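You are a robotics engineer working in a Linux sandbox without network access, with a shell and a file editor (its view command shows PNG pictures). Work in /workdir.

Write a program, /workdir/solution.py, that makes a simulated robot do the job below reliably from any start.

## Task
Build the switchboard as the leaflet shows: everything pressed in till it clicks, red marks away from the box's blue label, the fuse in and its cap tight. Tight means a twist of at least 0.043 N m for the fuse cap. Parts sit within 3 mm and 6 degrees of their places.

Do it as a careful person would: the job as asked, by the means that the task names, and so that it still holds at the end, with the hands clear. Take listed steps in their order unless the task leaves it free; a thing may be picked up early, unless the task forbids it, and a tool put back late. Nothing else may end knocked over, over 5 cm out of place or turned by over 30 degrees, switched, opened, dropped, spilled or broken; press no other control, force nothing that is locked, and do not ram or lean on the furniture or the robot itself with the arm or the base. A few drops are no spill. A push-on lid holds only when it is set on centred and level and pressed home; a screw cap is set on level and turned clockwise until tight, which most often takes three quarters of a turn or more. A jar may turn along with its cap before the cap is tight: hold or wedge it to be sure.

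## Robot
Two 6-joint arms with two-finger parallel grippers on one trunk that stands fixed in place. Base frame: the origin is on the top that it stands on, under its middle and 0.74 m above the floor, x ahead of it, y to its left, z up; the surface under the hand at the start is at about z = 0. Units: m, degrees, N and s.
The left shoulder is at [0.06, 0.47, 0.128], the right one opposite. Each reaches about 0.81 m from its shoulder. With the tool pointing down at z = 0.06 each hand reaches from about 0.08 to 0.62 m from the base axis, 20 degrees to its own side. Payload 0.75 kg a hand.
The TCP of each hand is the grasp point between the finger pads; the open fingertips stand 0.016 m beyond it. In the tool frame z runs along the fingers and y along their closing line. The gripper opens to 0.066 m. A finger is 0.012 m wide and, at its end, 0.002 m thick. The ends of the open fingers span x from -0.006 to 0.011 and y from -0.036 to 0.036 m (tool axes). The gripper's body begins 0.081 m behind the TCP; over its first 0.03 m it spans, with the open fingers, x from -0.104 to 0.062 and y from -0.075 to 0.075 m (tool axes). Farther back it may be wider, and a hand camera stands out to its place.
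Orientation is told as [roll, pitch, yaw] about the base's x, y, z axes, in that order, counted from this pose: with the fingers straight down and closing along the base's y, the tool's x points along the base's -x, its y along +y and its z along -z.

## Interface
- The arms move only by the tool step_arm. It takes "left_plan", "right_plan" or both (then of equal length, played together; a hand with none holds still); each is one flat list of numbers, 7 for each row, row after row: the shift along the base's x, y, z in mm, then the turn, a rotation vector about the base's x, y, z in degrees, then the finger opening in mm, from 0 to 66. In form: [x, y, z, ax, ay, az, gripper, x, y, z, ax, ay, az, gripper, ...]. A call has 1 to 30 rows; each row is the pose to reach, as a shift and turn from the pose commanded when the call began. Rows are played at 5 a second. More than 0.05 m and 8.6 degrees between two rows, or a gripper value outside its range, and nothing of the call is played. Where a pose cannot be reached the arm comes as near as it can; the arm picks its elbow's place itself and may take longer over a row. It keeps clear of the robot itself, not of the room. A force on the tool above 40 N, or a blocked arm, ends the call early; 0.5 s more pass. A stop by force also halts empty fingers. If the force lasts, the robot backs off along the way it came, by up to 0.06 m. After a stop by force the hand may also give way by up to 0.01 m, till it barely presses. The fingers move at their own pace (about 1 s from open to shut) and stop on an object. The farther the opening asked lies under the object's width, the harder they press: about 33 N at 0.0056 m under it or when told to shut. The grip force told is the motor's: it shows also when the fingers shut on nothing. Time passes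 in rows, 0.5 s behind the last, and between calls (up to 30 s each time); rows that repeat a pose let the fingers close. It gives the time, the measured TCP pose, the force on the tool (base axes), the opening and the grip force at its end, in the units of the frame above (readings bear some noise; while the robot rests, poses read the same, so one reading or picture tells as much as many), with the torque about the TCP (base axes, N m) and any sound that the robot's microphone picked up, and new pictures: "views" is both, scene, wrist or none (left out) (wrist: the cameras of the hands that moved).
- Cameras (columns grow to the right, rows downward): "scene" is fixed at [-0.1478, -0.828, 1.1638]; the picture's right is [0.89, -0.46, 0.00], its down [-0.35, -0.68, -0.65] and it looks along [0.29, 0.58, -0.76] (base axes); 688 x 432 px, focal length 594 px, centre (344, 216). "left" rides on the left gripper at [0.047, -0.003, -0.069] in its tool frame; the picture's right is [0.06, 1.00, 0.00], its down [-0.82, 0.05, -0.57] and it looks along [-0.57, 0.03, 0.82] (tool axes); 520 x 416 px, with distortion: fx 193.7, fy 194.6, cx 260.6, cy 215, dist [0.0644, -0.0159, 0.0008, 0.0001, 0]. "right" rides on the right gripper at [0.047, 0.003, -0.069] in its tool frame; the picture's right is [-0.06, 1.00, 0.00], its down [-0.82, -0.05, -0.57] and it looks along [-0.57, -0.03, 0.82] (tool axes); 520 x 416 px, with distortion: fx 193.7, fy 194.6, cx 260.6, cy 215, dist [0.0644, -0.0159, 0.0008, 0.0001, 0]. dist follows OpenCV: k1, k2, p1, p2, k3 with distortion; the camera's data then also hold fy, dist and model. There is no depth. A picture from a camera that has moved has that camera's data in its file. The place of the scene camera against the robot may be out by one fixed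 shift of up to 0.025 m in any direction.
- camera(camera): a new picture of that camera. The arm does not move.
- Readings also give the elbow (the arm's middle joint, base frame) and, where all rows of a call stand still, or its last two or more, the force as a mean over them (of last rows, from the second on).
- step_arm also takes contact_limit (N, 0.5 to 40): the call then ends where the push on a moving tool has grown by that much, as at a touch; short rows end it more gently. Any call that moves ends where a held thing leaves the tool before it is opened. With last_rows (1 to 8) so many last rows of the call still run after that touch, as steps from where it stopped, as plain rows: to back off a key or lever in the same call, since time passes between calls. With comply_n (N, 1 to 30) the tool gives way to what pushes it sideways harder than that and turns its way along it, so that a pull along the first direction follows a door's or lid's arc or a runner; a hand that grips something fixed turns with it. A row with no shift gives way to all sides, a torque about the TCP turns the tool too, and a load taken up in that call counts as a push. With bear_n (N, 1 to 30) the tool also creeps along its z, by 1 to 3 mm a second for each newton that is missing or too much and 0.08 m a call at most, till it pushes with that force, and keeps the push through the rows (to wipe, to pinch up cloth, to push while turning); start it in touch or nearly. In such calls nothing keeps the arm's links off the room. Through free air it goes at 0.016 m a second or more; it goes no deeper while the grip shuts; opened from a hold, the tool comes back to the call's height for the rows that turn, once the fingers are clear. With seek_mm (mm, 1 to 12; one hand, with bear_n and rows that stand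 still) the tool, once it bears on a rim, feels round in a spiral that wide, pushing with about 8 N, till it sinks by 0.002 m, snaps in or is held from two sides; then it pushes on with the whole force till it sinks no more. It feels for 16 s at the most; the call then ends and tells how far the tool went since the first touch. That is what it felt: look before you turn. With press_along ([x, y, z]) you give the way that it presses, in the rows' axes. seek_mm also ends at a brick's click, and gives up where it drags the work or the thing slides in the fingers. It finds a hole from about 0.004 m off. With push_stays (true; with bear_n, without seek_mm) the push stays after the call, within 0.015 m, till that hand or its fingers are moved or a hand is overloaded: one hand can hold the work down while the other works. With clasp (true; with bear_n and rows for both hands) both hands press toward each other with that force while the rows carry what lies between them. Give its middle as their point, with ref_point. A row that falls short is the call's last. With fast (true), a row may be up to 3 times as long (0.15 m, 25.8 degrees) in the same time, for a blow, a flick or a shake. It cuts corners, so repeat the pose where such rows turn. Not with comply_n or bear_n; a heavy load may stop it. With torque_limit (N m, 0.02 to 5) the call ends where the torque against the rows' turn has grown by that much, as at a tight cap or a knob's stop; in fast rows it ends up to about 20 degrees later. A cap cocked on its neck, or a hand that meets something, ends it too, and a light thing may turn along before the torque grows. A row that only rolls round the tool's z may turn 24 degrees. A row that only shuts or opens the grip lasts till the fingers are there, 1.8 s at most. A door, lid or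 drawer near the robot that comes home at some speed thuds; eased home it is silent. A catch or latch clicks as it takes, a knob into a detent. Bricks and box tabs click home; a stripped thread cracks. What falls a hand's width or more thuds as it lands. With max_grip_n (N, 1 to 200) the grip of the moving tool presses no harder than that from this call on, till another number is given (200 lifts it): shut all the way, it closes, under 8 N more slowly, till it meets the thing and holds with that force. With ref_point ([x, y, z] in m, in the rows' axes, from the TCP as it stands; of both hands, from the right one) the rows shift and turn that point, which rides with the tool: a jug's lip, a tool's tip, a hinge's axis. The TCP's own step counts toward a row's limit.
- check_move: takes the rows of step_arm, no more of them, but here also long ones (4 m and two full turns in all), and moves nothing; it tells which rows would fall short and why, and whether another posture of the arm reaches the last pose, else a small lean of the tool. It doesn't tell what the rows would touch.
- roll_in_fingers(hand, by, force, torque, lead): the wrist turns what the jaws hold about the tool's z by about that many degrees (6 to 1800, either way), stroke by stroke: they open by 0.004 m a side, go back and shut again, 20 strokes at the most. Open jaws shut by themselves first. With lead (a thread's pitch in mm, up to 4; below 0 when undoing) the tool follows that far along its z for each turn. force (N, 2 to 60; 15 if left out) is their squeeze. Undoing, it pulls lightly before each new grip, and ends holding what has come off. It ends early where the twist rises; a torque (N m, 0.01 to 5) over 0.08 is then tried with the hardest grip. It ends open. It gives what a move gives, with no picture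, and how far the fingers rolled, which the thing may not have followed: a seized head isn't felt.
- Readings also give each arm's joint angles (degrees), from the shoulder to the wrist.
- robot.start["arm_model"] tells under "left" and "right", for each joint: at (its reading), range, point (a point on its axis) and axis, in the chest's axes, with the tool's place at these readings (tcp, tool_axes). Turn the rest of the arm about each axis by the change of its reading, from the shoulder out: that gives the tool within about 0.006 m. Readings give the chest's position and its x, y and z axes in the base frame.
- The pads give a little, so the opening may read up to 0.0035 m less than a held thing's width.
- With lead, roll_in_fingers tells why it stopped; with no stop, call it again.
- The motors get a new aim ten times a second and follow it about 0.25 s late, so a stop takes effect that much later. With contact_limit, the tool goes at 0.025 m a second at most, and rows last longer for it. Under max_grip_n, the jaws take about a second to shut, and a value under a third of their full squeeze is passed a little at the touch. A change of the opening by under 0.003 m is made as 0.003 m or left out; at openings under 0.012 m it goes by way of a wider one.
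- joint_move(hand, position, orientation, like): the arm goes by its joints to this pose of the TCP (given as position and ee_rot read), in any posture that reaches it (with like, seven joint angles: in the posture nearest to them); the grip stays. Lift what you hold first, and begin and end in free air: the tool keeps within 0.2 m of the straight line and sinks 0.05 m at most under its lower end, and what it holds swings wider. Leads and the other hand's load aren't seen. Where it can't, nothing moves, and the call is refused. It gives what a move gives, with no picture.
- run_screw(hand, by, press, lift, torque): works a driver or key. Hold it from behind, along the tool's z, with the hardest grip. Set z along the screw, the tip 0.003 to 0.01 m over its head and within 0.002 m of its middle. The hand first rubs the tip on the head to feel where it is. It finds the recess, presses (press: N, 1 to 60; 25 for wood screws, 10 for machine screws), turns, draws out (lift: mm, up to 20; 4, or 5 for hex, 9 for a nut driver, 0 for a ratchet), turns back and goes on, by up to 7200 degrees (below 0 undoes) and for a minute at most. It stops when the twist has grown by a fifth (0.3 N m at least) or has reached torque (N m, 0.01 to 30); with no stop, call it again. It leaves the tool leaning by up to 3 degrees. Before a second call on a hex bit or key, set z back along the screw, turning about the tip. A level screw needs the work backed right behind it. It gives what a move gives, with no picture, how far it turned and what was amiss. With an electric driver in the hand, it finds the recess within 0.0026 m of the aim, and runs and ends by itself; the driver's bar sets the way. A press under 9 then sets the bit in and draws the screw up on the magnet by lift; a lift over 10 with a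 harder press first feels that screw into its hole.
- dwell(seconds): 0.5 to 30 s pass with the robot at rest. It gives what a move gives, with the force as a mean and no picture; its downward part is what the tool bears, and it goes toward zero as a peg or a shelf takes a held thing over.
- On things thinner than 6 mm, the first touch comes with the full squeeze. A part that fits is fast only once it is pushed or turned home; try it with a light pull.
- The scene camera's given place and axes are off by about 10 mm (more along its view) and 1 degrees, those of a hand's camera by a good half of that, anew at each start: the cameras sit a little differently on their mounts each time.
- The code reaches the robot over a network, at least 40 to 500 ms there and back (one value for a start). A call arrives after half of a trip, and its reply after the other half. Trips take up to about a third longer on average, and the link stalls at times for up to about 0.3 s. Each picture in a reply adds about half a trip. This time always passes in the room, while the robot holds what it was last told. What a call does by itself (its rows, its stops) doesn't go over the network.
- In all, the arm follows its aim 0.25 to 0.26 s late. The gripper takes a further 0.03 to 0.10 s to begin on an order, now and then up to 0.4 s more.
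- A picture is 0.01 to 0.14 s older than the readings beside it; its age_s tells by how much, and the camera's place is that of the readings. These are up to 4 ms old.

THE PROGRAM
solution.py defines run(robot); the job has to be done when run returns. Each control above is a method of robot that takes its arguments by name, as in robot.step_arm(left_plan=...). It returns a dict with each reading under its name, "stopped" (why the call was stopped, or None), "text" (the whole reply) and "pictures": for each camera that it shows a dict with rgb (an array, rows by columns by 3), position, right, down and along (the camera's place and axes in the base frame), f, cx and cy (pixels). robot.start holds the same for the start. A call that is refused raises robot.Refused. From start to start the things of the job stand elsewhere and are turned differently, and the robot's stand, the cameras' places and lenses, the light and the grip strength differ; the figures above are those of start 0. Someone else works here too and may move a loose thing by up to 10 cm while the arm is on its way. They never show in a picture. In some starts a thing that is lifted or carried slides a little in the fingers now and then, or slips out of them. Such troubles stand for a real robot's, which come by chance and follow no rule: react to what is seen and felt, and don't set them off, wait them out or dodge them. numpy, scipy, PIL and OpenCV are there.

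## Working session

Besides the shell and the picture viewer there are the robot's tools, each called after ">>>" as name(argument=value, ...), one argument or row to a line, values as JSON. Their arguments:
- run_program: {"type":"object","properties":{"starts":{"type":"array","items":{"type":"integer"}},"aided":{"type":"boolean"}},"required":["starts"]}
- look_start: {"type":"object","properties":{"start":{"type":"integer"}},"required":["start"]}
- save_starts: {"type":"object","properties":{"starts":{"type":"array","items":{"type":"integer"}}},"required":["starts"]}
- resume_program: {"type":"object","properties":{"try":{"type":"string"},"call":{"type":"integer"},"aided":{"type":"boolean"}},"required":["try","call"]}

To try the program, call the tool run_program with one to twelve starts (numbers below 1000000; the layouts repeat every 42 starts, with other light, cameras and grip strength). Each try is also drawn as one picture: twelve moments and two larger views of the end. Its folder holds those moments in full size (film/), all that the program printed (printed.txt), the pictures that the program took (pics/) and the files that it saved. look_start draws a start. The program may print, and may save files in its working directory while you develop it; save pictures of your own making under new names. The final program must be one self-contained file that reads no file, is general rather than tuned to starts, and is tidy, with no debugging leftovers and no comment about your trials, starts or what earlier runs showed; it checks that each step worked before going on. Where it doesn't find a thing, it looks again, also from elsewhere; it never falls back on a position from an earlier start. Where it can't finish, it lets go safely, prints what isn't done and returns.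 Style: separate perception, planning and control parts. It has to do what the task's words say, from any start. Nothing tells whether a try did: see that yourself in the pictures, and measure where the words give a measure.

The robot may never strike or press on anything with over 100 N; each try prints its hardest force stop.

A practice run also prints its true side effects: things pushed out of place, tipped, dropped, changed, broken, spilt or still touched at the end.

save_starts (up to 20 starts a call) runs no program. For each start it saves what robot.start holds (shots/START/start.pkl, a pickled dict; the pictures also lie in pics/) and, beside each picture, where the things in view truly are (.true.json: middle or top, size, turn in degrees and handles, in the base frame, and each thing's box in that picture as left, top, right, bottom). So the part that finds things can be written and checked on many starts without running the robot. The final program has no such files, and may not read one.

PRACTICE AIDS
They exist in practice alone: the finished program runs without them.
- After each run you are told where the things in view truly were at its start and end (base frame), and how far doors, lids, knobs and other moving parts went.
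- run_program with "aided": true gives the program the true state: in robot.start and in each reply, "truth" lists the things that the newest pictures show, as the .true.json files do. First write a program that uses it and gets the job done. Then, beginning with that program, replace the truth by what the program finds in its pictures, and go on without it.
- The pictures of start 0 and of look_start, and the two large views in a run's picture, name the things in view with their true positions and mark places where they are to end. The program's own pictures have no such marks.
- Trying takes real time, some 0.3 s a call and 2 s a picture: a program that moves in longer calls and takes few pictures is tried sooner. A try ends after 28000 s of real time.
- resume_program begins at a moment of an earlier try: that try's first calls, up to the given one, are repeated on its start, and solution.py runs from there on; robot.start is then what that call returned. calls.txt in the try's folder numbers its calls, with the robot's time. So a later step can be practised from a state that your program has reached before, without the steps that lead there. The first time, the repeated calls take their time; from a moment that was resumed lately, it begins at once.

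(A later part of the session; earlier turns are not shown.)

```bash
cd /workdir; cat src/40_planning.py
```

```text
# ======================================================================================================
# Planning
# ======================================================================================================

HOVER, JAW_ROOM = 40.0, 14.0
LEAFLET_SLOPE = 1.42


class Grips:
    """Ways to pinch a part: the tool's poses in the part's frame, the widths, and what speaks against each.

    A pinch is its middle, the closing line, the width, how far the tips reach past the middle, and its cost.
    Sheltered ones lie under an overhang, and can't be reached from the part's top.
    """

    def __init__(self, pinches, sheltered=()):
        poses, widths, costs = [], [], []
        for number, (middle, closing, width, depth, cost) in enumerate([*pinches, *sheltered]):
            first = X if abs(closing[2]) > 0.9 else -Z
            for across in (closing, -closing):
                along = turn(np.arange(48)[:, None] * 7.5 * DEG * across) @ first
                if number >= len(pinches):
                    along = along[along[:, 2] > -0.1]
                rotation = np.stack([np.cross(across, along), np.broadcast_to(across, along.shape), along], -1)
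                poses += list(rigid(rotation, middle + depth * along) @ shift(-TIP))
                widths += [width] * len(along)
                costs += [cost] * len(along)
        self.poses, self.widths, self.costs = np.array(poses), np.array(widths), np.array(costs)


def module_grips(kind):
    half, top = SHAPES[kind].high[0], min(SHAPES[kind].high[2], 34)
    pinches = [((0, 0, 26.5), Y, 45, 6, 0), ((0, 0, 26.5), X, 2 * half, 3.5, 1)]
    pinches += [((0, y, 26.5), X, 2 * half, 3.5, 5) for y in both(17)]
    if kind in WIDE:
        pinches += [((x, 0, 26.5), Y, 45, 5, 5) for x in both(17)]
    else:
        pinches += [((0, y, top / 2), Z, top, 5, 4 + abs(y) / 5) for y in (0, -14, 14)]
    return Grips(pinches, [((0, 0, 11), Y, 38.2, 6, 2)] + [((0, y, 9), X, 2 * half - 3.4, 3.5, 8) for y in both(11)])


def round_pinches(height, width, depth, cost=0):
    return [((0, 0, height), turn(angle * DEG * Z) @ X, width, depth, cost) for angle in range(0, 180, 15)]


GRIPS = {kind: module_grips(kind) for kind in NARROW + WIDE}
GRIPS.update({
    'frame': Grips([((x, 0, height), Y, 58.6, depth, abs(x) / 20 + cost) for x in (0, -25, 25, -50, 50)
                    for height, depth, cost in ((5, 2.8, 0), (6, 1.5, 1))]
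                   + [((x, y, 6), Y, 6.4, 1.5, 10) for x in (0, -40, 40) for y in both(26.1)]),
    'knob': Grips(round_pinches(9, 24.8, 4.5) + round_pinches(8, 24.8, 1, 4)[::2]),
    'fuse cap': Grips(round_pinches(11, 18.3, 5) + round_pinches(9, 18.3, 1.5, 4)[::2]),
    'fuse': Grips(round_pinches(26, 6, 2) + [((0, 0, z), Y, 6, -2, 4) for z in (6, 26)])})
TURNING_GRIPS = Grips([((0, 0, 12), Y, 18.3, 5.5, 0)]).poses[np.r_[0:5, 44:48]]
TURNING_STEP = 8 * DEG

# Parts are pressed with the shut fingertips, a frame with a fingertip on each long rim.
TIP_POKES, RIM_POKES = Grips(round_pinches(0, 0, 0)), Grips([((0, 0, 0), Y, 51, 0, 0)])


def hand_outline():
    """Points on a hand, with how they spread as the jaws open, the room they want and the least they need."""
    points, spreads = [], []
    for back in (0, 5, 11, 19, 30, 44, 60, 78):
        for x in np.linspace(TIP_REAR[0] + EDGE_REAR[0] * back, TIP_FRONT[0] + EDGE_FRONT[0] * back, 2 + back // 25):
            for y in (0, JAW_ROOM / 2 + 2 + EDGE_FRONT[1] * back):
                points += [(x, side * y, TIP[2] - back) for side in both(1)]
                spreads += both(0.5)
    body = lattice(np.linspace(-104, 62, 9), np.linspace(-75, 75, 9), (-81, -115))
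    rim = (np.abs(body[:, 0] + 21) > 82) | (np.abs(body[:, 1]) > 74)
    body = body[rim | ((body[:, 2] > -90) & (np.arange(len(body)) % 4 == 0))]
    points = np.concatenate([points, body, lattice([64], (-22, 0, 22), [-57]), rod(45, (-150, -190, -230), sides=8)])
    spreads = np.pad(spreads, (0, len(points) - len(spreads)))
    back = np.minimum(TIP[2] - points[:, 2], 96)
    return points, spreads, 3.5 + 0.25 * back, 0.7 + 0.04 * back


OUTLINE, OUTLINE_SPREAD, ROOM_WANTED, ROOM_NEEDED = hand_outline()


def hand_points(poses, widths):
    """The outlines of hands at these poses, their jaws about things of these widths."""
    return apply(poses, OUTLINE) + (np.reshape(widths, (-1, 1)) * OUTLINE_SPREAD)[..., None] * poses[:, None, :3, 1]


def off_the_table(poses, widths, most=9):
    """Hand poses, raised as far as they need to be to keep clear of the table."""
    lack = (ROOM_NEEDED + 0.3 - hand_points(poses, widths)[..., 2]).max(1, initial=0)
    return shift(np.minimum(lack, most)[:, None] * Z) @ poses


class Relief:
    """How high the unknown things on the table may be, from the lines of sight that end on the bare table."""

    CELL, CORNER, SIZE = 8.0, np.array([-240.0, -840, 0]), (145, 211, 46)
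    LEVELS = np.array([0, 8, 16, 28, 40, 56, 72, 96, 120, 152, 184, 224, 264, 304])

    def __init__(self):
        self.places = lattice(*[np.arange(count) for count in self.SIZE[:2]]) * self.CELL + self.CORNER[:2]
        self.heights = np.full(len(self.places), 330.0)
        self.bare = np.zeros(len(self.places), bool)
        self.distances, self.sides = np.full(self.SIZE, 100.0), (-500, 500)

    def carve(self, view, camera):
        table = cv2.erode((view.labels == TABLE).astype(np.uint8), np.ones((4, 4), np.uint8)).astype(np.int8)
        near = norm(self.places - camera[:2, 3]) < 2.2 * camera[2, 3]
        for level in self.LEVELS[self.LEVELS < camera[2, 3] - 20]:
            cells = np.flatnonzero(near & (self.heights > level))
            points = np.c_[self.places[cells], np.full(len(cells), level)]
            steep = norm(points[:, :2] - camera[:2, 3]) < 3 * (camera[2, 3] - level)
            free = cells[steep & (view.label_at(apply(inverse(camera), points), table) == 1)]
            self.heights[free], self.bare[free] = level, self.bare[free] | (level == 0)

    def update(self, world):
        """Leaves out what is known by its shape, and what lies beside the table, and works out the distances."""
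        flat, grid = np.pad(self.places, ((0, 0), (0, 1))), self.SIZE[:2]
        for thing in world.standing():
            pose = world.pose_of(thing)
            gaps = thing.shape.distance(apply(inverse(pose), flat + apply(pose, thing.shape.middle)[2] * Z))
            self.heights[gaps < 20], self.bare[gaps < 8] = 0, True
        for middle, radius in FEET:
            self.heights[norm(self.places - middle) < radius + 25] = 0
        heights = ndimage.grey_opening(self.heights.reshape(grid), (2, 2))
        bare, ahead = ndimage.binary_opening(self.bare.reshape(grid)), self.places[:, 0].reshape(grid)
        covered = ~bare & (ndimage.uniform_filter1d(1.0 * bare, 15, axis=0, origin=-7) < 0.2) & (ahead > 400)
        foot = ndimage.median_filter(np.where(covered, ahead, np.inf).min(0), 5)
        heights = np.where(ahead >= foot, np.minimum(LEAFLET_SLOPE * (ahead - foot + self.CELL), 330), heights)
        sides = np.flatnonzero(bare.sum(0) > 25)
        self.sides = sides[[0, -1]] * self.CELL + self.CORNER[1]
        heights[:, :sides[0] + 3] = heights[:, sides[-1] - 2:] = heights[ahead < FEET[1][0][0]] = 0
        solid = np.arange(self.SIZE[2]) * self.CELL < heights[..., None]
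        self.distances = ndimage.distance_transform_edt(~solid) * self.CELL

    def distance(self, points):
        cells = np.clip(np.rint((points - self.CORNER) / self.CELL).astype(int), 0, np.array(self.SIZE) - 1)
        return self.distances[cells[..., 0], cells[..., 1], cells[..., 2]]


class Carry:
    """One carry of a part: with which hand and grip, and to where."""

    def __init__(self, hand, grip, width, target, final, cost):
        self.hand, self.grip, self.width, self.target, self.final, self.cost = hand, grip, width, target, final, cost


class Planner:
    """Chooses grips, places to set things down, viewpoints, and the ways between."""

    def __init__(self, world):
        self.world, self.relief = world, Relief()

    def gaps(self, points, without=(), horizon=30):
        """How far points are from the things and the robot's own posts, up to a horizon."""
        flat = points.reshape(-1, 3)
        gaps = np.minimum(self.relief.distance(flat), horizon)
        x, y, z = np.array(flat.T, np.float32)
        for middle, radius in POSTS:
            near = np.flatnonzero((x < middle[0] + radius + horizon) & (np.abs(y - middle[1]) < radius + horizon))
            gaps[near] = np.minimum(gaps[near], norm(flat[near, :2] - middle) - radius)
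        low = np.flatnonzero(z < 80 + horizon)
        x, y, z = x[low], y[low], z[low]
        for shape, pose in FOOTINGS:
            near = low[(x < pose[0, 3] + shape.high[0] + horizon) & (np.abs(y - pose[1, 3]) < shape.high[1] + horizon)]
            gaps[near] = np.minimum(gaps[near], shape.gap(flat[near] - pose[:3, 3]))
        for thing in self.world.standing():
            if thing not in without:
                pose = self.world.pose_of(thing)
                corners = apply(pose, thing.shape.corners)
                least, most = (corners.min(0) - horizon).tolist(), (corners.max(0) + horizon).tolist()
                near = low[(x > least[0]) & (x < most[0]) & (y > least[1]) & (y < most[1]) & (z < most[2])]
                local = apply(inverse(pose), flat[near])
                distance = thing.shape.distance(local)
                if thing.parent is not None:
                    distance[distance < 4] = np.maximum(distance[distance < 4], thing.shape.gap(local[distance < 4]).clip(max=4))
                gaps[near] = np.minimum(gaps[near], distance)
        return gaps.reshape(points.shape[:-1])

    def crowding(self, poses, widths, without=()):
        """For hand poses, how much room is lacking: 0 with all that is wanted, 1 with just what is needed."""
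        points = hand_points(poses, widths)
        crowding = ((ROOM_WANTED - points[..., 2]) / (ROOM_WANTED - ROOM_NEEDED)).max(1, initial=0)
        fit = crowding <= 1
        lack = (ROOM_WANTED - self.gaps(points[fit], without)) / (ROOM_WANTED - ROOM_NEEDED)
        crowding[fit] = np.maximum(crowding[fit], lack.max(1, initial=0))
        return crowding

    def room_cost(self, poses, widths, without=()):
        crowding = self.crowding(poses, widths, without)
        return np.where(crowding > 1, np.inf, 5 * crowding ** 2)

    def strain(self, hand, poses):
        """How near poses are to the joints' stops, the end of the arm's reach and the straight wrist; 1 is too near."""
        joints = self.world.joints_for(hand, poses) / DEG
        spare = np.minimum(joints - JOINT_RANGE[:, 0] / DEG, JOINT_RANGE[:, 1] / DEG - joints).min(-1)
        return np.stack([(18 - spare) / 13, (50 - joints[..., 2]) / 26, (35 - joints[..., 4]) / 22]).clip(0)

    def posture_cost(self, hand, poses):
        strain = self.strain(hand, poses)
        return np.where(strain.max(0) > 1, np.inf, 3 * (strain ** 2).sum(0))

    def in_the_open(self, place):
        """Whether a place is on our side of the table, and clear of everything tall."""
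        return self.relief.sides[0] < place[1] < SHOULDER['left'][1] + 30 and self.relief.distance(place + 70 * Z) > 24

    def staging_places(self, thing):
        """Free spots on the table, spread over each arm's side and the ground that both can reach."""
        spots = lattice(np.arange(120, 521, 20), np.arange(-500, 501, 20), [12])
        room = np.min([self.gaps(spots, [thing], 90), *((spots[:, 1:2] - self.relief.sides) * (1, -1) - 40).T], 0)
        reach = np.array([norm(spots[:, :2] - SHOULDER[hand][:2]) for hand in HANDS])
        chosen = []
        for wish, count in ((-np.maximum(reach.max(0) - 560, 0), 8), (-np.abs(reach[0] - 380) / 4, 6),
                            (-np.abs(reach[1] - 380) / 4, 6)):
            worth = np.where(room > 25, room + 0.6 * wish, -np.inf)
            for _ in range(count):
                for spot in chosen:
                    worth[norm(spots - spot) < 50] = -np.inf
                if np.isfinite(worth.max()):
                    chosen.append(spots[worth.argmax()])
        return chosen

    def staging_poses(self, thing):
        """Groups of poses to set a part down in: upright, or as it rests now, or on the way between."""
        rests = thing.shape.rests
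        up = -thing.pose[2, :3] if thing.parent in HANDS else self.world.pose_of(thing)[2, :3]
        if thing.kind == 'knob':
            level = thing.pose[1, :3] if thing.parent in HANDS else np.cross(Z, up)
            rests = [rests[0], rests[1] @ planar(0, 0, round(-3 - heading(level) / (30 * DEG)) * 30 * DEG), rests[2]]
        now = np.argmax([rest[2, :3] @ up for rest in rests])
        useful = {0, now, *((1, 2) if now == 5 or thing.parent in HANDS else (1,) if now == 2 and len(rests) == 3 else ())}
        useful &= set(range(len(rests)))
        if thing.kind == 'fuse':
            useful = [1]
        yaws = np.arange(0, 360, 30) * DEG
        return [planar(x, y, yaws) @ rests[k] for x, y, _ in self.staging_places(thing) for k in useful]

    def next_carry(self, thing, goals, goal_costs, allowed, width=None, host=None):
        """The first of the cheapest series of carries that brings a part to one of the goals, or None.

        Without goals it is to stand upright anywhere. A held part, of this width, keeps its grip for now.
        """
        grips, held = GRIPS[thing.kind], thing.parent in HANDS
        tools, widths, grip_costs = grips.poses, grips.widths, grips.costs
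        if held:
            tools, widths = np.concatenate([tools, [inverse(thing.pose)]]), np.r_[widths, width]
            grip_costs = np.r_[grip_costs, np.inf]
        groups = [np.eye(4)[None] if held else self.world.pose_of(thing)[None], np.reshape(goals, (-1, 4, 4))]
        groups += self.staging_poses(thing)
        places, group = np.concatenate(groups), np.repeat(np.arange(len(groups)), [len(g) for g in groups])
        lean = np.arccos(np.clip(-places[:, 2, :3] @ tools[:, :3, 2].T, -1, 1))
        level = np.abs(places[:, 2, :3] @ tools[:, :3, 1].T) < np.where(np.isfinite(grip_costs) & (group > 0)[:, None], 0.15, 0.6)
        place, tool = np.nonzero((lean < 56 * DEG) & level & (group >= held)[:, None])
        poses = places[place] @ tools[tool]
        cost = np.full((len(places), 2, len(tools)), np.inf, np.float32)
        for side, hand in enumerate(HANDS):
            within = norm(poses[:, :3, 3] - HAND_LENGTH * poses[:, :3, 2] - SHOULDER[hand]) < 625
            cost[place[within], side, tool[within]] = (
                self.posture_cost(hand, shift(HOVER * Z) @ poses[within])
                + (lean[place, tool] / DEG / np.where(group[place] == 1, 13, 45))[within] ** 2)
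        ends = np.full(len(places), np.inf)
        ends[group == 1] = goal_costs
        if not len(goals):
            ends[(group > 1) & (places[:, 2, 2] > 0.99)] = 0
        checked, asked = set(), set()
        while True:
            steps, total = self._cheapest_carries(cost, ends, grip_costs, HANDS.index(thing.parent) if held else None)
            if not steps:
                return None
            unchecked = {group[index] for index, _, _ in steps} - checked
            for number in unchecked:
                members = np.flatnonzero(group == number)
                index, tool = np.nonzero(np.isfinite(cost[members]).any(1))
                poses, as_held = places[members[index]] @ tools[tool], np.isinf(grip_costs[tool])
                poses[as_held] = off_the_table(poses[as_held], widths[tool][as_held])
                cost[members[index], :, tool] += self.room_cost(poses, widths[tool], [thing, host])[:, None]
                if number > 1:
                    points = apply(places[members], thing.shape.points[::6])
                    room = self.gaps(points, [thing]).min(1)
                    cost[members] += np.where(room < 8, np.inf, (np.maximum(30 - room, 0) / 12) ** 2)[:, None, None]
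            checked |= unchecked
            if unchecked:
                continue
            for index, side, tool in set(steps) - asked:
                asked.add((index, side, tool))
                if not allowed(HANDS[side], places[index] @ tools[tool], widths[tool]):
                    cost[index, side, tool] = np.inf
            if all(np.isfinite(cost[step]) for step in steps):
                index, side, tool = steps[0 if held else 1]
                note('  plan', thing.kind, total, [(HANDS[s][0], int(group[i]), int(lean[i, t] / DEG), round(float(cost[i, s, t]), 1)) for i, s, t in steps], len(checked), len(asked))  #D
                return Carry(HANDS[side], tools[tool], widths[tool], places[index], group[index] == 1, total)

    @staticmethod
    def _cheapest_carries(cost, ends, grip_costs, holder):
        """The takings and settings down, as (place, hand, grip), of the best way from place 0 or from a hand."""
        stages, to_go = [], ends
        for _ in range(4):
            arrive = cost + to_go[:, None, None].astype(np.float32)
            onward = arrive.min(0)
            stages.append((to_go, arrive.argmin(0), onward + grip_costs + 6))
            better = np.minimum(ends, (cost + stages[-1][2].astype(np.float32)).min((1, 2)))
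            if np.allclose(better, to_go):
                break
            to_go = better
        _, target, onward = stages[-1]
        if holder is None:
            steps, place, total = [], 0, (cost[0] + onward).min()
        else:
            place = target[holder, -1]
            steps, total = [(place, holder, cost.shape[2] - 1)], cost[place, holder, -1] + stages[-1][0][place]
            stages.pop()
        if not np.isfinite(total):
            return [], total
        for _, target, onward in stages[::-1]:
            if np.isinf(ends[place]):
                side, tool = np.unravel_index((cost[place] + onward).argmin(), onward.shape)
                steps += [(place, side, tool), (target[side, tool], side, tool)]
                place = target[side, tool]
        return steps, total

    def laying_pose(self, thing, width):
        """Where the hand, pointing down, can let its load down on the table just as it hangs."""
        height = max(-apply(rigid(DOWN) @ thing.pose, thing.shape.corners)[:, 2].min(), TIP[2] + 2)
        yaws = np.arange(0, 360, 30) * DEG
        poses = np.concatenate([planar(x, y, yaws, height) for x, y, _ in self.staging_places(thing)]) @ rigid(DOWN)
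        return poses[(self.posture_cost(thing.parent, shift(HOVER * Z) @ poses) + 9 * self.crowding(poses, width)).argmin()]

    def poke(self, thing, spot, hands):
        """The hand, pose and opening with which the fingertips bear best on a spot of a part in the box."""
        pokes = RIM_POKES if thing.kind == 'frame' else TIP_POKES
        poses, opening = self.world.pose_of(thing) @ shift(spot) @ pokes.poses[pokes.poses[:, 2, 2] < -0.7], pokes.widths[0]
        contents = [other for other in self.world.things if other.parent is self.world.box]
        cost = (angle_between(poses[:, :3, 2], -Z) / (12 * DEG)) ** 2 + self.room_cost(poses, opening - JAW_ROOM, contents)
        costs = np.array([cost + self.posture_cost(hand, shift(HOVER * Z) @ poses) + 2 * (hand != hands[0]) for hand in hands])
        side, best = np.unravel_index(costs.argmin(), costs.shape)
        if np.isinf(costs.min()):
            raise Trouble(f'the {thing.kind} is out of reach for pressing')
        return hands[side], poses[best], opening

    def stroke(self, seat, grips, hands, without):
        """The hand, and its poses in a seat's frame, for a long and upright clockwise turn about the seat's axis."""
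        spins, options = planar(0, 0, -np.arange(0, 2 * np.pi - 1e-6, TURNING_STEP)), []
        for hand, grip in itertools.product(hands, grips):
            poses = seat @ spins @ grip
            free = self.posture_cost(hand, shift(HOVER * Z) @ poses) + self.room_cost(poses, 18, without) < 7
            counts = [np.r_[np.roll(free, -first), False].argmin() for first in range(len(free))]
            if max(counts) > 1:
                cost = (angle_between(grip[:3, 2], -Z) / (10 * DEG)) ** 2 + 40 / (max(counts) - 1)
                options.append((cost, hand, np.roll(spins, -np.argmax(counts), 0)[:max(counts)] @ grip))
        if not options:
            raise Trouble('there is no room to turn the cap')
        return min(options, key=lambda option: option[0])[1:]

    def viewpoints(self, point, facing=Z, distances=(150, 200, 260), tried=(), hands=HANDS, without=()):
        """Hands and poses from which a point is seen squarely to a face and unlike before, the best first."""
        azimuth, height, distance, aside = lattice(np.arange(0, 360, 15) * DEG, np.array([30, 42, 55, 70, 85]) * DEG,
                                                   distances, np.array([0, 15, 28]) * DEG).T
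        toward = np.c_[np.cos(azimuth) * np.cos(height), np.sin(azimuth) * np.cos(height), np.sin(height)]
        right = np.c_[-np.sin(azimuth), np.cos(azimuth), 0 * azimuth]
        along = (turn(-aside[:, None] * right) @ -toward[..., None])[..., 0]
        cameras = rigid(np.stack([right, np.cross(along, right), along], -1), point + distance[:, None] * toward)
        cost = aside - 3 * np.log(np.maximum(toward @ facing - 0.15, 1e-4) * (150 / distance) ** 2)
        for before in tried:
            cost += 6 * np.maximum(1 - norm(cameras[:, :3, 3] - before) / 90, 0)
        scene = [(thing.shape, shift(-point) @ self.world.pose_of(thing)) for thing in self.world.standing() if thing not in without]
        cost += 8 * np.isfinite(render(scene, toward)[0])
        options = []
        for hand in hands:
            poses = cameras @ inverse(self.world.mounts[hand])
            total = cost + self.posture_cost(hand, poses)
            best = np.argsort(total)[:300]
            total = total[best] + 2 * self.room_cost(shift(-15 * Z) @ poses[best], OPEN - JAW_ROOM)
            options += [(worth, hand, pose) for worth, pose in zip(total, poses[best]) if worth < 18]
        options.sort(key=lambda option: option[0])
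        while options:
            _, hand, pose = options[0]
            yield hand, pose
            options = [option for option in options if option[1] != hand or norm(option[2][:3, 3] - pose[:3, 3]) > 45]

    def routes(self, hand, joints, goal, width, load=None):
        """Paths of joint angles to a pose, straight or over a higher or nearer way, the clearest first."""
        world, options = self.world, []
        start, end = world.hand_pose(hand, joints), world.joints_for(hand, goal)
        for height, reach in ((0, 700), (100, 595), (150, 590), (220, 570), (220, 440), (300, 540), (300, 420)):
            corners = [joints, end]
            if height:
                corners[1:1] = [within_range(world.joints_for(hand, raised(hand, pose, height, reach))) for pose in (start, goal)]
            path = np.concatenate([joint_steps(a, b) for a, b in zip(corners, corners[1:])])
            poses = np.array([world.hand_pose(hand, angles) for angles in path])
            crowding = self.crowding(poses, width)
            low = apply(poses, TIP[None])
            if load is not None:
                low = apply(poses @ load.pose, load.shape.points[::10])
            gaps = np.minimum(self.gaps(low), low[..., 2]).min(1)
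            crowding = np.maximum(crowding, (28 - gaps) / 22)
            options.append((len(path) / 30 + (crowding ** 2).sum() + 50 * np.maximum(crowding - 0.9, 0).sum(), path))
        note('  route', [round(float(o[0]), 1) for o in options]) if min(o[0] for o in options) > 5 else 0  #D
        options.sort(key=lambda option: option[0])
        return [path for cost, path in options if cost < 2 * options[0][0] + 25]


POSTS = [(FEET[0][0], 40)] + [(SHOULDER[hand][:2], 70) for hand in HANDS]


def raised(hand, pose, height, reach):
    """A pose lifted to a height, and drawn in till the wrist is within a reach of the shoulder."""
    pose = shift(max(height - pose[2, 3], 0) * Z) @ pose
    wrist = pose[:3, 3] - HAND_LENGTH * pose[:3, 2] - SHOULDER[hand]
    allowed = np.sqrt(max(reach ** 2 - wrist[2] ** 2, 200 ** 2))
    return shift(min(allowed / norm(wrist[:2]) - 1, 0) * wrist * (1, 1, 0)) @ pose


def within_range(joints):
    return np.clip(joints, JOINT_RANGE[:, 0] + 5 * DEG, JOINT_RANGE[:, 1] - 5 * DEG)


def near_the_body(poses):
    return min((norm(poses[..., :2, 3] - middle) - radius).min() for middle, radius in POSTS) < 170


def joint_steps(first, last):
    count = int((np.abs(last - first) / (np.array([3, 3, 4, 7, 5, 7]) * DEG)).max()) + 1
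    return first + (last - first) * np.arange(1, count + 1)[:, None] / count


def radial_pose(hand, azimuth, reach, height, lean=0):
    """The hand pointing down, its camera toward the shoulder. The azimuth counts toward the other arm."""
    return (shift(SHOULDER[hand] * (1, 1, 0)) @ planar(0, 0, -SIDE[hand] * azimuth * DEG)
            @ rigid(turn(-lean * DEG * Y) @ DOWN, (reach, 0, height)))


def survey_poses(hand, aside=0):
    outer = hand == 'right'
    for reach, height, lean, azimuths in ((200, 270, -20, (-25, 35, 95)[not outer:]), (300, 270, 0, (85, 50, 15, -20)[:3 + outer]),
                                          (410, 250, 0, (-25, 5, 40, 75)[not outer:]), (470, 240, 20, (62, 40, 17, -5)[:3 + outer])):
        for azimuth in azimuths:
            yield radial_pose(hand, azimuth + aside, reach, height, lean)
```

```bash
cd /workdir; cat src/55_skills.py
```

```text
PARKED = {hand: radial_pose(hand, 0, 230, 290) for hand in HANDS}
IN_HAND = spread((0.9, 0.4, 0.9), (0.7, 1.2, 0.7))
HOPS = np.array([0 * Z, 1.2 * Y, -1.2 * Y, 1.6 * X, -1.6 * X, 0 * Z])
TIGHT = 2 * 0.043  # N m
CAP_OPENING = 30.0
BOX_CREEP = spread((2, 2, 0), (0, 0, 1))


class Worker:
    """Looks, takes and sets down, with the map kept up to date."""

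    def __init__(self, robot):
        self.robot, self.world = robot, World()
        self.planner = Planner(self.world)
        self.arms = {hand: Arm(robot, hand) for hand in HANDS}
        self.busy, self.load, self.width, self.jolted, self.failed_grips = None, None, 0.0, False, []
        self.troubles = Trouble, robot.Refused, np.linalg.LinAlgError

    def where(self, hand):
        return self.world.hand_pose(hand, self.arms[hand].joints)

    def check_load(self, hand):
        """Notices where the carried part has left the fingers."""
        if self.load is not None and self.arms[hand].opening < max(self.width - 8, 0.25 * self.width):
            thing, self.load = self.load, None
            self.world.lose(thing, self.where(hand)[:3, 3])
            raise Trouble(f'the {thing.kind} slipped out of the fingers')

    def follow(self, hand, path, free):
        done = self.arms[hand].follow(path, free)
        self.check_load(hand)
        return done

    def glide(self, hand, pose, step=12.0, free=False):
        """Moves the hand straight to a pose."""
        here = self.where(hand)
        gap = untwist(inverse(here) @ pose)
        count = int(max(norm(gap[:3]) / step, norm(gap[3:]) / (4 * DEG))) + 1
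        return self.follow(hand, self.world.joints_for(hand, blend(here, pose, np.arange(1, count + 1) / count)), free)

    def rise(self, hand, height=HOVER):
        return self.glide(hand, raised(hand, shift(height * Z) @ self.where(hand), 0, 602), free=height > 20)

    def lower(self, hand, pose, limit=6.0, step=3.0):
        """Lets the hand down to a pose in small steps. Tells how far above it something bore it up, or 0."""
        arm, height = self.arms[hand], self.where(hand)[2, 3] - pose[2, 3]
        way = np.sign(self.world.joints_for(hand, pose) - self.world.joints_for(hand, shift(Z) @ pose)) * (0, 1, 1, 0, 1, 0)
        for left in np.linspace(height, 0, int(abs(height) / step) + 2)[1:]:
            arm.press(self.world.joints_for(hand, shift(left * Z) @ pose), way)
            self.check_load(hand)
            height = self.where(hand)[2, 3] - pose[2, 3]
            if height < 0.3:
                break
            if arm.force[2] > limit:
                note('   borne', height, arm.force)  #D
                arm.press(self.world.joints_for(hand, shift(height * Z) @ pose), way)
                self.jolted = True
                return height
        return 0

    def bear(self, hand, pose, forces, floor=-np.inf):
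        """Bears down with these forces in turn, over the place of a pose and no lower than a floor above it.

        Tells whether something clicked.
        """
        arm, clicks = self.arms[hand], self.arms[hand].clicks
        way = np.sign(self.world.joints_for(hand, pose) - self.world.joints_for(hand, shift(Z) @ pose)) * (0, 1, 1, 0, 1, 0)
        push = np.zeros(3)
        if not forces or self.where(hand)[2, 3] - pose[2, 3] < floor:
            return False
        for force in forces:
            height = self.where(hand)[2, 3] - pose[2, 3]
            if height < floor:
                break
            push[2] = -force
            went = arm.press(self.world.joints_for(hand, shift(height * Z) @ pose), way, push)
            note('   bear', force, arm.force, (self.where(hand) - pose)[:3, 3])  #D
            push[:2] += 0.4 * arm.force[:2]
            if arm.clicks > clicks or not went:
                break
        arm.press(self.world.joints_for(hand, shift((self.where(hand)[2, 3] - pose[2, 3]) * Z) @ pose), 0)
        return arm.clicks > clicks

    def change_to(self, hand):
        """Gets the other hand out of this one's way."""
        if self.busy not in (None, hand):
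            self.travel(self.busy, PARKED[self.busy])
        self.busy = hand

    def travel(self, hand, pose):
        """Takes the hand round the obstacles to a pose."""
        self.change_to(hand)
        arm = self.arms[hand]
        width = arm.jaws - JAW_ROOM if self.load is None else self.width
        for _ in range(2):
            paths = self.planner.routes(hand, arm.joints, pose, width, self.load)
            path = next((path for path in paths if self.clears_body(hand, path, arm.jaws)), paths[0])
            if self.follow(hand, path, free=True):
                return
        raise Trouble(f'the {hand} arm was stopped on its way')

    def clears_body(self, hand, path, opening):
        """Asks the robot about a path of joint angles that comes near its own body."""
        arm, path = self.arms[hand], np.array(path)
        if not near_the_body(chain(hand, path)[0]):
            return True
        rows = np.reshape(arm.rows(arm.aim(path[::-len(path) // 30][::-1], 0)), (-1, 7))
        rows[:, 6] = opening
        text = self.robot.check_move(**{f'{hand}_plan': rows.ravel().tolist()})['text']
        note('   check', chain(hand, path[-1])[0][:3, 3], text[:150]) if 'short' in text else 0  #D
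        return 'body' not in text

    def reachable(self, hand, pose, width):
        """Rules out grips that have failed, and poses that the robot's own body is in the way of."""
        for other, failed in self.failed_grips:
            if other == hand and norm(pose[:3, 3] - failed[:3, 3]) < 15 and norm(untwist(inverse(failed) @ pose)[3:]) < 12 * DEG:
                return False
        if not near_the_body(pose):
            return True
        over = raised(hand, pose, 200, 580)
        descent = within_range(self.world.joints_for(hand, blend(over, shift(-3 * Z) @ pose, np.linspace(0, 1, 6))))
        return self.clears_body(hand, [*joint_steps(self.arms[hand].joints, descent[0]), *descent], min(width + JAW_ROOM, OPEN))

    def look(self, hand, reach=280, lost=None):
        """Takes a picture and brings the map up to date with it.

        The fuse is so small that its grip tells its pose better than a picture, till it has met something.
        """
        view = self.arms[hand].view()
        self.world.prepare(view)
        self.check_load(hand)
        if self.load is not None and (self.load.kind != 'fuse' or self.jolted):
            self.world.track(view, self.load)
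        self.world.sweep(view, reach, lost)
        self.planner.relief.carve(view, self.world.camera(view))
        return view

    def look_at_box(self, hand):
        """Takes a picture in which the box, or most of what is in it, has to be where it is thought to be."""
        view = self.look(hand)
        if self.world.box.seen_in is not view and not self.world.measure_contents(view):
            self.rise(hand)
            self.find_box()
            raise Trouble('the box had moved')
        return view

    def survey(self):
        for hand, arm in self.arms.items():
            views = []
            for opening in (22, 44, OPEN):
                arm.set_jaws(opening)
                views.append(arm.view())
            self.world.mounts[hand], quality = find_mount(views)
            note(hand, 'mount', untwist(inverse(CAMERA_MOUNT[hand]) @ self.world.mounts[hand]) / [1, 1, 1, DEG, DEG, DEG], quality)  #D
            self.travel(hand, PARKED[hand])
        views = []
        for hand in HANDS[::-1]:
            for pose in survey_poses(hand):
                self.travel(hand, pose)
                views.append(self.arms[hand].view())
        if not learn_world(self.world, views):
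            raise Trouble('the box was not found')
        for view in views:
            self.world.sweep(view)
        for view in views:
            self.planner.relief.carve(view, self.world.camera(view))
        self.planner.relief.update(self.world)

    def take(self, thing, carry):
        """Grips a part as planned and lifts it. Tells False, with the hand still clear, if the plan is out of date."""
        world, hand, arm = self.world, carry.hand, self.arms[carry.hand]
        planned, kind = world.pose_of(thing), thing.kind
        if hand != self.busy:
            self.change_to(hand)
            if not self.reachable(hand, planned @ carry.grip, carry.width):
                return False
        arm.jaws = min(carry.width + JAW_ROOM, OPEN)
        self.travel(hand, shift(HOVER * Z) @ planned @ carry.grip)
        for height in (16, 0):
            view = self.look(hand)
            if thing.parent is not None:
                world.measure(view, thing)
            change = untwist(inverse(planned) @ world.pose_of(thing))
            note('  take', thing.kind, height, thing.seen_in is view, change / [1, 1, 1, DEG, DEG, DEG])  #D
            if thing not in world.things or thing.kind != kind or norm(change[:3]) > 10 or norm(change[3:]) > 12 * DEG:
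                self.rise(hand, HOVER - 16) if not height else None
                return False
            if height and view not in (thing.seen_in, thing.parent and thing.parent.seen_in):
                self.failed_grips.append((hand, planned @ carry.grip))
                if not thing.best_fit:
                    world.lose(thing, planned[:3, 3])
                thing.best_fit = 0
                raise Trouble(f'the {kind} is not clearly seen')
            pose = world.pose_of(thing) @ carry.grip
            if not self.glide(hand, shift(height * Z) @ pose):
                self.failed_grips.append((hand, pose))
                raise Trouble(f'the hand could not get down to the {kind}')
        for tolerance in (1.2, 1.2, 1.6, 2, 2):
            if np.abs(self.where(hand)[:3, 3] - pose[:3, 3]).max() > tolerance:
                self.glide(hand, pose)
        miss = (inverse(self.where(hand)) @ pose)[:3, 3]
        arm.set_jaws(0)
        note('  grip', miss, 'opening', arm.opening, carry.width)  #D
        opening = arm.opening
        if not max(-5, -carry.width / 2) < opening - carry.width < 3.5:
            arm.set_jaws(carry.width + JAW_ROOM)
            self.rise(hand)
            self.failed_grips.append((hand, pose))
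            if kind == 'fuse' and thing.parent is not None and opening < 1 and thing.seen_in is not view:
                world.fuse_in_block = False
                world.lose(thing, pose[:3, 3])
            world.loosen(thing, spread((5, 5, 0), (0, 0, 10)))
            self.look(hand)
            raise Trouble(f'the grip on the {kind} is wrong')
        world.put(thing, shift(miss * (1, 0, 1)) @ inverse(carry.grip), IN_HAND, hand)
        if kind == 'knob':
            world.loosen(thing, turned(spread(0, (0, 0, 6)), inverse(thing.pose)))
        self.load, self.width, self.jolted = thing, carry.width, False
        world.fuse_in_block &= kind != 'fuse'
        self.rise(hand)
        self.look(hand)
        note('  held', untwist(thing.pose @ carry.grip) / [1, 1, 1, DEG, DEG, DEG])  #D
        return True

    def release(self, room=JAW_ROOM):
        thing, hand = self.load, self.load.parent
        pose = self.where(hand) @ thing.pose
        self.load = None
        self.arms[hand].set_jaws(self.width + room)
        self.world.put(thing, pose, spread(2, 3))
        return pose

    def set_down(self, carry):
        """Stands the carried part on the table."""
        thing, hand = self.load, carry.hand
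        self.travel(hand, shift(HOVER * Z) @ carry.target @ inverse(thing.pose))
        spin = thing.pose
        self.look(hand)
        if norm(untwist(inverse(spin) @ thing.pose)[3:]) > 8 * DEG:
            return
        lowest = off_the_table((carry.target @ inverse(thing.pose))[None], self.width)[0]
        self.glide(hand, shift(6 * Z) @ lowest)
        self.glide(hand, lowest, 3)
        pose = self.release()
        note('  set down', untwist(inverse(carry.target) @ pose) / [1, 1, 1, DEG, DEG, DEG])  #D
        self.world.put(thing, shift((pose - carry.target)[:3, 3] * (1, 1, 0)) @ carry.target, spread((2.5, 2.5, 0.25), (0.4, 0.4, 4)))
        self.rise(hand)
        self.look(hand)

    def lay_down(self):
        """Gets rid of a load that is held so awkwardly that it can't be stood anywhere."""
        thing, hand = self.load, self.load.parent
        pose = self.planner.laying_pose(thing, self.width)
        self.travel(hand, shift(HOVER * Z) @ pose)
        self.glide(hand, shift(8 * Z) @ pose)
        self.lower(hand, pose)
        self.world.lose(thing, self.release(2 * JAW_ROOM)[:3, 3])
        self.rise(hand, 2 * HOVER)

    def hand_for(self, host, pose):
        """Where the hand must be for its load to be at a pose in another thing's frame."""
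        pose = self.world.pose_of(host) @ pose @ inverse(self.load.pose)
        if self.planner.strain(self.load.parent, pose).max() > 1.3:
            raise Trouble(f'the place of the {self.load.kind} is out of reach in this grip')
        return pose

    def bring(self, thing, host=None, goals=np.zeros((0, 4, 4)), costs=()):
        """Carries a part, with regrips on the table as needed, till it hangs over one of these poses in the
        host's frame, and tells which. Without goals it is stood upright on the table."""
        world, kind = self.world, thing.kind
        for _ in range(14):
            if thing not in world.things or (thing.kind != kind and host):
                raise Trouble(f'the {kind} is not where or what it seemed')
            self.planner.relief.update(world)
            carry = self.planner.next_carry(thing, world.pose_of(host) @ goals if host else goals, costs,
                                            self.reachable, self.width, host if host is not world.box else None)
            if carry is None:
                if self.load is not None and not host:
                    self.lay_down()
                elif thing.fallen:
                    world.lose(thing, world.pose_of(thing)[:3, 3])
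                raise Trouble(f'no way was found to move the {kind}')
            if self.load is None:
                self.take(thing, carry)
            elif carry.final:
                goal, grip = inverse(world.pose_of(host)) @ carry.target, thing.pose
                self.travel(carry.hand, shift(HOVER * Z) @ self.hand_for(host, goal))
                self.look(carry.hand)
                if norm(untwist(inverse(grip) @ thing.pose)[3:]) < 8 * DEG:
                    return goal
            else:
                self.set_down(carry)
                if host is None and self.load is None and world.pose_of(thing)[2, 2] > 0.99:
                    return None
        raise Trouble(f'the {kind} could not be brought to its place')

    def misfit(self, host, pose):
        """How the load is off a pose in the host's frame."""
        return untwist(inverse(self.world.pose_of(host) @ pose) @ self.where(self.load.parent) @ self.load.pose)

    def align(self, host, pose):
        """Holds the load at a pose in the host's frame, going by the pictures."""
        hand = self.load.parent
        for _ in range(4):
            self.glide(hand, self.hand_for(host, pose))
            before = self.misfit(host, pose)
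            view = self.look_at_box(hand)
            miss = self.misfit(host, pose)
            note('  align', miss / [1, 1, 1, DEG, DEG, DEG], (miss - before) / [1, 1, 1, DEG, DEG, DEG], self.load.seen_in is view)  #D
            if norm(miss[:2]) < 2.5 and norm(miss[3:]) < 1.5 * DEG:
                return

    def hover(self, hand, pose, tolerance):
        """Brings the hand over a pose as exactly as its joints allow."""
        for slack in (1, 1, 1, 1.3, 1.7, 2, 2.5, 3, 3.5, 4):
            miss = untwist(inverse(self.where(hand)) @ pose)
            if (norm((self.where(hand) - pose)[:2, 3]) < slack * tolerance and norm(miss[:3]) < 2 + slack
                    and norm(miss[3:]) < 0.6 * DEG * slack):
                note('   HOVER', slack) if slack > 1.5 else 0  #D
                return
            self.glide(hand, pose)
        raise Trouble(f'the {hand} hand does not get to where it should')

    def insert(self, host, goal, entry, forces=(), lead_in=1.0):
        """Lets the load down into its place, whose mouth it meets so far above the goal, and tells how far above
        the goal it has come to rest. Where it is borne up at the mouth, it tries close by.

        Of the forces, the first two may be used at the mouth and the others farther in.
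        """
        hand, clear = self.load.parent, entry + 1 + 3 * lead_in
        for hop in lead_in * HOPS:
            self.align(host, shift((clear + 1) * Z) @ goal)
            pose = self.hand_for(host, shift(hop) @ goal)
            self.hover(hand, shift(clear * Z) @ pose, 0.6)
            borne = self.lower(hand, pose)
            if borne > 1:
                self.bear(hand, pose, forces[:2], 1)
            note('  insert', hop, self.misfit(host, goal) / [1, 1, 1, DEG, DEG, DEG])  #D
            self.world.loosen(self.world.box, BOX_CREEP / 4)
            if self.misfit(host, goal)[2] < entry - 3.5:
                self.bear(hand, self.hand_for(host, goal @ shift(self.misfit(host, goal)[:3] * (1, 1, 0))), forces[2:], 1)
                self.world.loosen(self.world.box, BOX_CREEP)
                if borne > 2.5:  # The load may then have given way in the fingers.
                    self.look(hand)
                miss = self.misfit(host, goal)
                note('  inserted', miss / [1, 1, 1, DEG, DEG, DEG])  #D
                if borne < 2.5 or norm(miss[:2]) < 2.5 and miss[2] < entry - (5.5 if norm(miss[3:]) < 6 * DEG else 17):
                    return miss[2]
            self.rise(hand, clear + 1 - self.misfit(host, goal)[2])
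        raise Trouble(f'the {self.load.kind} did not go into its place')

    def turn_cap(self, axis, steps, twists):
        """Turns the gripped cap clockwise about an upright axis by so many steps at most. Tells whether it is tight.

        That shows in the twist on the wrist, as against those felt before, or else in that the box turns along.
        """
        world, hand, arm = self.world, self.busy, self.arms[self.busy]
        start, joints, box_before, dragged = self.where(hand), arm.joints, world.box.pose, 0
        blur = 0.25 * norm(start[:2, 2])
        for angle in TURNING_STEP * np.arange(1, steps + 1):
            spin = shift(axis) @ planar(0, 0, -angle, -CAP_PITCH * angle / (2 * np.pi)) @ shift(-axis)
            before, joints = joints, world.joints_for(hand, spin @ start)
            if not arm.press(joints, np.clip((joints - before) / DEG, -1, 1), -4 * Z):
                raise Trouble('the hand was stopped while it turned the cap')
            free_running = np.median([0.015] * 5 + twists)
            twists.append(arm.roll_torque)
            if twists[-1] - free_running < TIGHT / 2 - blur and not dragged:
                continue
            readings = [arm.roll_torque for _ in range(5) if arm.play([arm.command])]
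            swing = np.r_[np.cross(Z, world.box.pose[:3, 3] - axis), Z] * 5 * DEG
            world.loosen(world.box, np.outer(swing, swing) + BOX_CREEP / 4)
            self.look(hand)
            along = -heading((inverse(box_before) @ world.box.pose)[:, 0])
            box_before, dragged = world.box.pose, (dragged + 1) * (along > 0.4 * TURNING_STEP)
            note('   twist', len(twists) * 8, np.mean(readings) - free_running, free_running, blur, 'box', along / DEG)  #D
            if np.mean(readings) - free_running > TIGHT + blur or dragged > 1:
                return True
        return False

    def grip_cap(self, host, grip, hand):
        """Grips the cap that sits on its neck. The jaws shut about the neck's axis, which centres a loose cap."""
        world, arm = self.world, self.arms[hand]
        arm.jaws = CAP_OPENING
        self.travel(hand, shift(HOVER * Z) @ world.pose_of(host) @ grip)
        for height in (15, 0):
            self.look_at_box(hand)
            self.glide(hand, shift(height * Z) @ world.pose_of(host) @ grip)
        self.hover(hand, world.pose_of(host) @ grip, 0.6)
        arm.set_jaws(0)
        return 15 < arm.opening < 21

    def leave_cap(self):
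        arm = self.arms[self.busy]
        arm.press(arm.joints, 0)
        arm.set_jaws(CAP_OPENING)
        self.rise(self.busy, 25)
        self.world.loosen(self.world.box, BOX_CREEP)

    def push_home(self, thing, spot, travel, forces):
        """Presses with the fingertips on a spot of a part that has so far to go, till it clicks."""
        world, clicks = self.world, self.clicks()
        hand, pose, opening = self.planner.poke(thing, spot, sorted(HANDS, key=lambda hand: hand != self.busy))
        self.arms[hand].jaws = opening
        if hand != self.busy or norm((self.where(hand) - pose)[:, 2]) > 0.1 or norm((self.where(hand) - pose)[:, 0]) > 0.1:
            self.travel(hand, shift(HOVER * Z) @ pose)
            before = world.pose_of(thing)
            self.look_at_box(hand)
            pose = world.pose_of(thing) @ inverse(before) @ pose
        self.arms[hand].set_jaws(opening)
        self.glide(hand, shift(5 * Z) @ pose)
        self.hover(hand, shift(5 * Z) @ pose, 1)
        self.lower(hand, shift(-(travel + 3) * Z) @ pose, 4)
        if self.clicks() == clicks:
            self.bear(hand, pose, forces)
        self.rise(hand, 20)
        self.arms[hand].jaws = OPEN
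        self.rise(hand, HOVER - 20)
        world.loosen(world.box, BOX_CREEP)

    def clicks(self):
        return sum(arm.clicks for arm in self.arms.values())

    def look_at(self, point, tried, facing=Z, distances=(150, 200, 260), without=(), lost=None):
        """Looks at a point from a place unlike those tried before; gives the picture, or None."""
        hands = HANDS if self.load is None else [self.load.parent]
        choices = itertools.islice(self.planner.viewpoints(point, facing, distances, tried, hands, without), 8)
        choice = next((choice for choice in choices if self.reachable(*choice, OPEN)), None)
        if choice is None:
            return None
        if self.load is None:
            self.arms[choice[0]].jaws = OPEN
        self.travel(*choice)
        view = self.look(choice[0], 400, lost)
        tried.append(self.world.camera(view)[:3, 3])
        return view

    def inspect(self, thing, margin):
        """Looks at a part's face till its kind and the side of its mark are clear."""
        tried = []
        while thing in self.world.things and thing.certainty < margin and len(tried) < 3:
            pose = self.world.pose_of(thing)
            if not self.look_at(apply(pose, thing.shape.high * Z), tried, pose[:3, 2], without=[thing]):
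                return
            note('  inspect', thing.kind, thing.kind_margin, thing.turn_margin)  #D

    def find_box(self):
        tried, box = [], self.world.box
        for _ in range(4):
            view = self.look_at(apply(box.pose, 60 * Z), tried, distances=(260, 300))
            if view and self.world.refind_box(view):
                return
        raise Trouble('the box is lost')

    def search_round(self, kind, found, place, views, count=3, distances=(200, 240)):
        """Looks at a place from several sides, and closer at what may be a part that lies tilted there."""
        for _ in range(2):
            tried = []
            for _ in range(count):
                view = self.look_at(place, tried, distances=distances, lost=kind)
                views += [view] if view else []
                if found():
                    return True
            near = [view for view in views if norm(self.world.camera(view)[:3, 3] - place) < 330][-7:]
            pose = self.world.guess_fallen(near, kind, place, self.planner.relief.distance) if len(tried) > 1 else None
            if pose is None:
                return False
            place, count, distances = apply(pose, SHAPES[kind].middle), 4, (130, 170)
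        self.world.add_fallen(kind, pose, near[::-1])
        return found()

    def search(self, kind, found):
        """Looks where something was lost, on the box, at what is unexplained, and all over the table, till found() holds."""
        world, search_round = self.world, functools.partial(self.search_round, kind, found, views=[])
        note('  SEARCH', kind, world.last_loss, np.round([p for p in world.open_riddles() if self.planner.in_the_open(p)][:8]).tolist())  #D
        if world.last_loss is not None and search_round(world.last_loss, distances=(240, 290)):
            return True
        if search_round(apply(world.box.pose, PLATE_TOP * Z)):
            return True
        for azimuth, count in ((8, 1), (-8, 3)):
            for place in [place for place in world.open_riddles() if self.planner.in_the_open(place)][:8]:
                if search_round(place, count=count, distances=(150, 200, 260)):
                    return True
            for thing in world.standing():
                if thing.parent is None and thing.best_fit < 0.85:
                    world.remove(thing)
            for hand in HANDS:
                self.arms[hand].jaws = OPEN
                for pose in survey_poses(hand, azimuth):
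                    self.travel(hand, pose)
                    self.look(hand, 400, kind)
                    if found():
                        return True
        return False

    def recover(self):
        """Gets the hand clear after a trouble, and stands its load on the table."""
        if self.busy and self.where(self.busy)[2, 3] < 90:
            self.rise(self.busy, 110 - self.where(self.busy)[2, 3])
        if self.load is not None:
            self.bring(self.load)

    def withdraw(self):
        """Leaves the hands empty and clear of everything, as far as that can be done."""
        for move in (self.recover, self.recover, lambda: self.busy and self.travel(self.busy, PARKED[self.busy])):
            with contextlib.suppress(*self.troubles):
                move()
```

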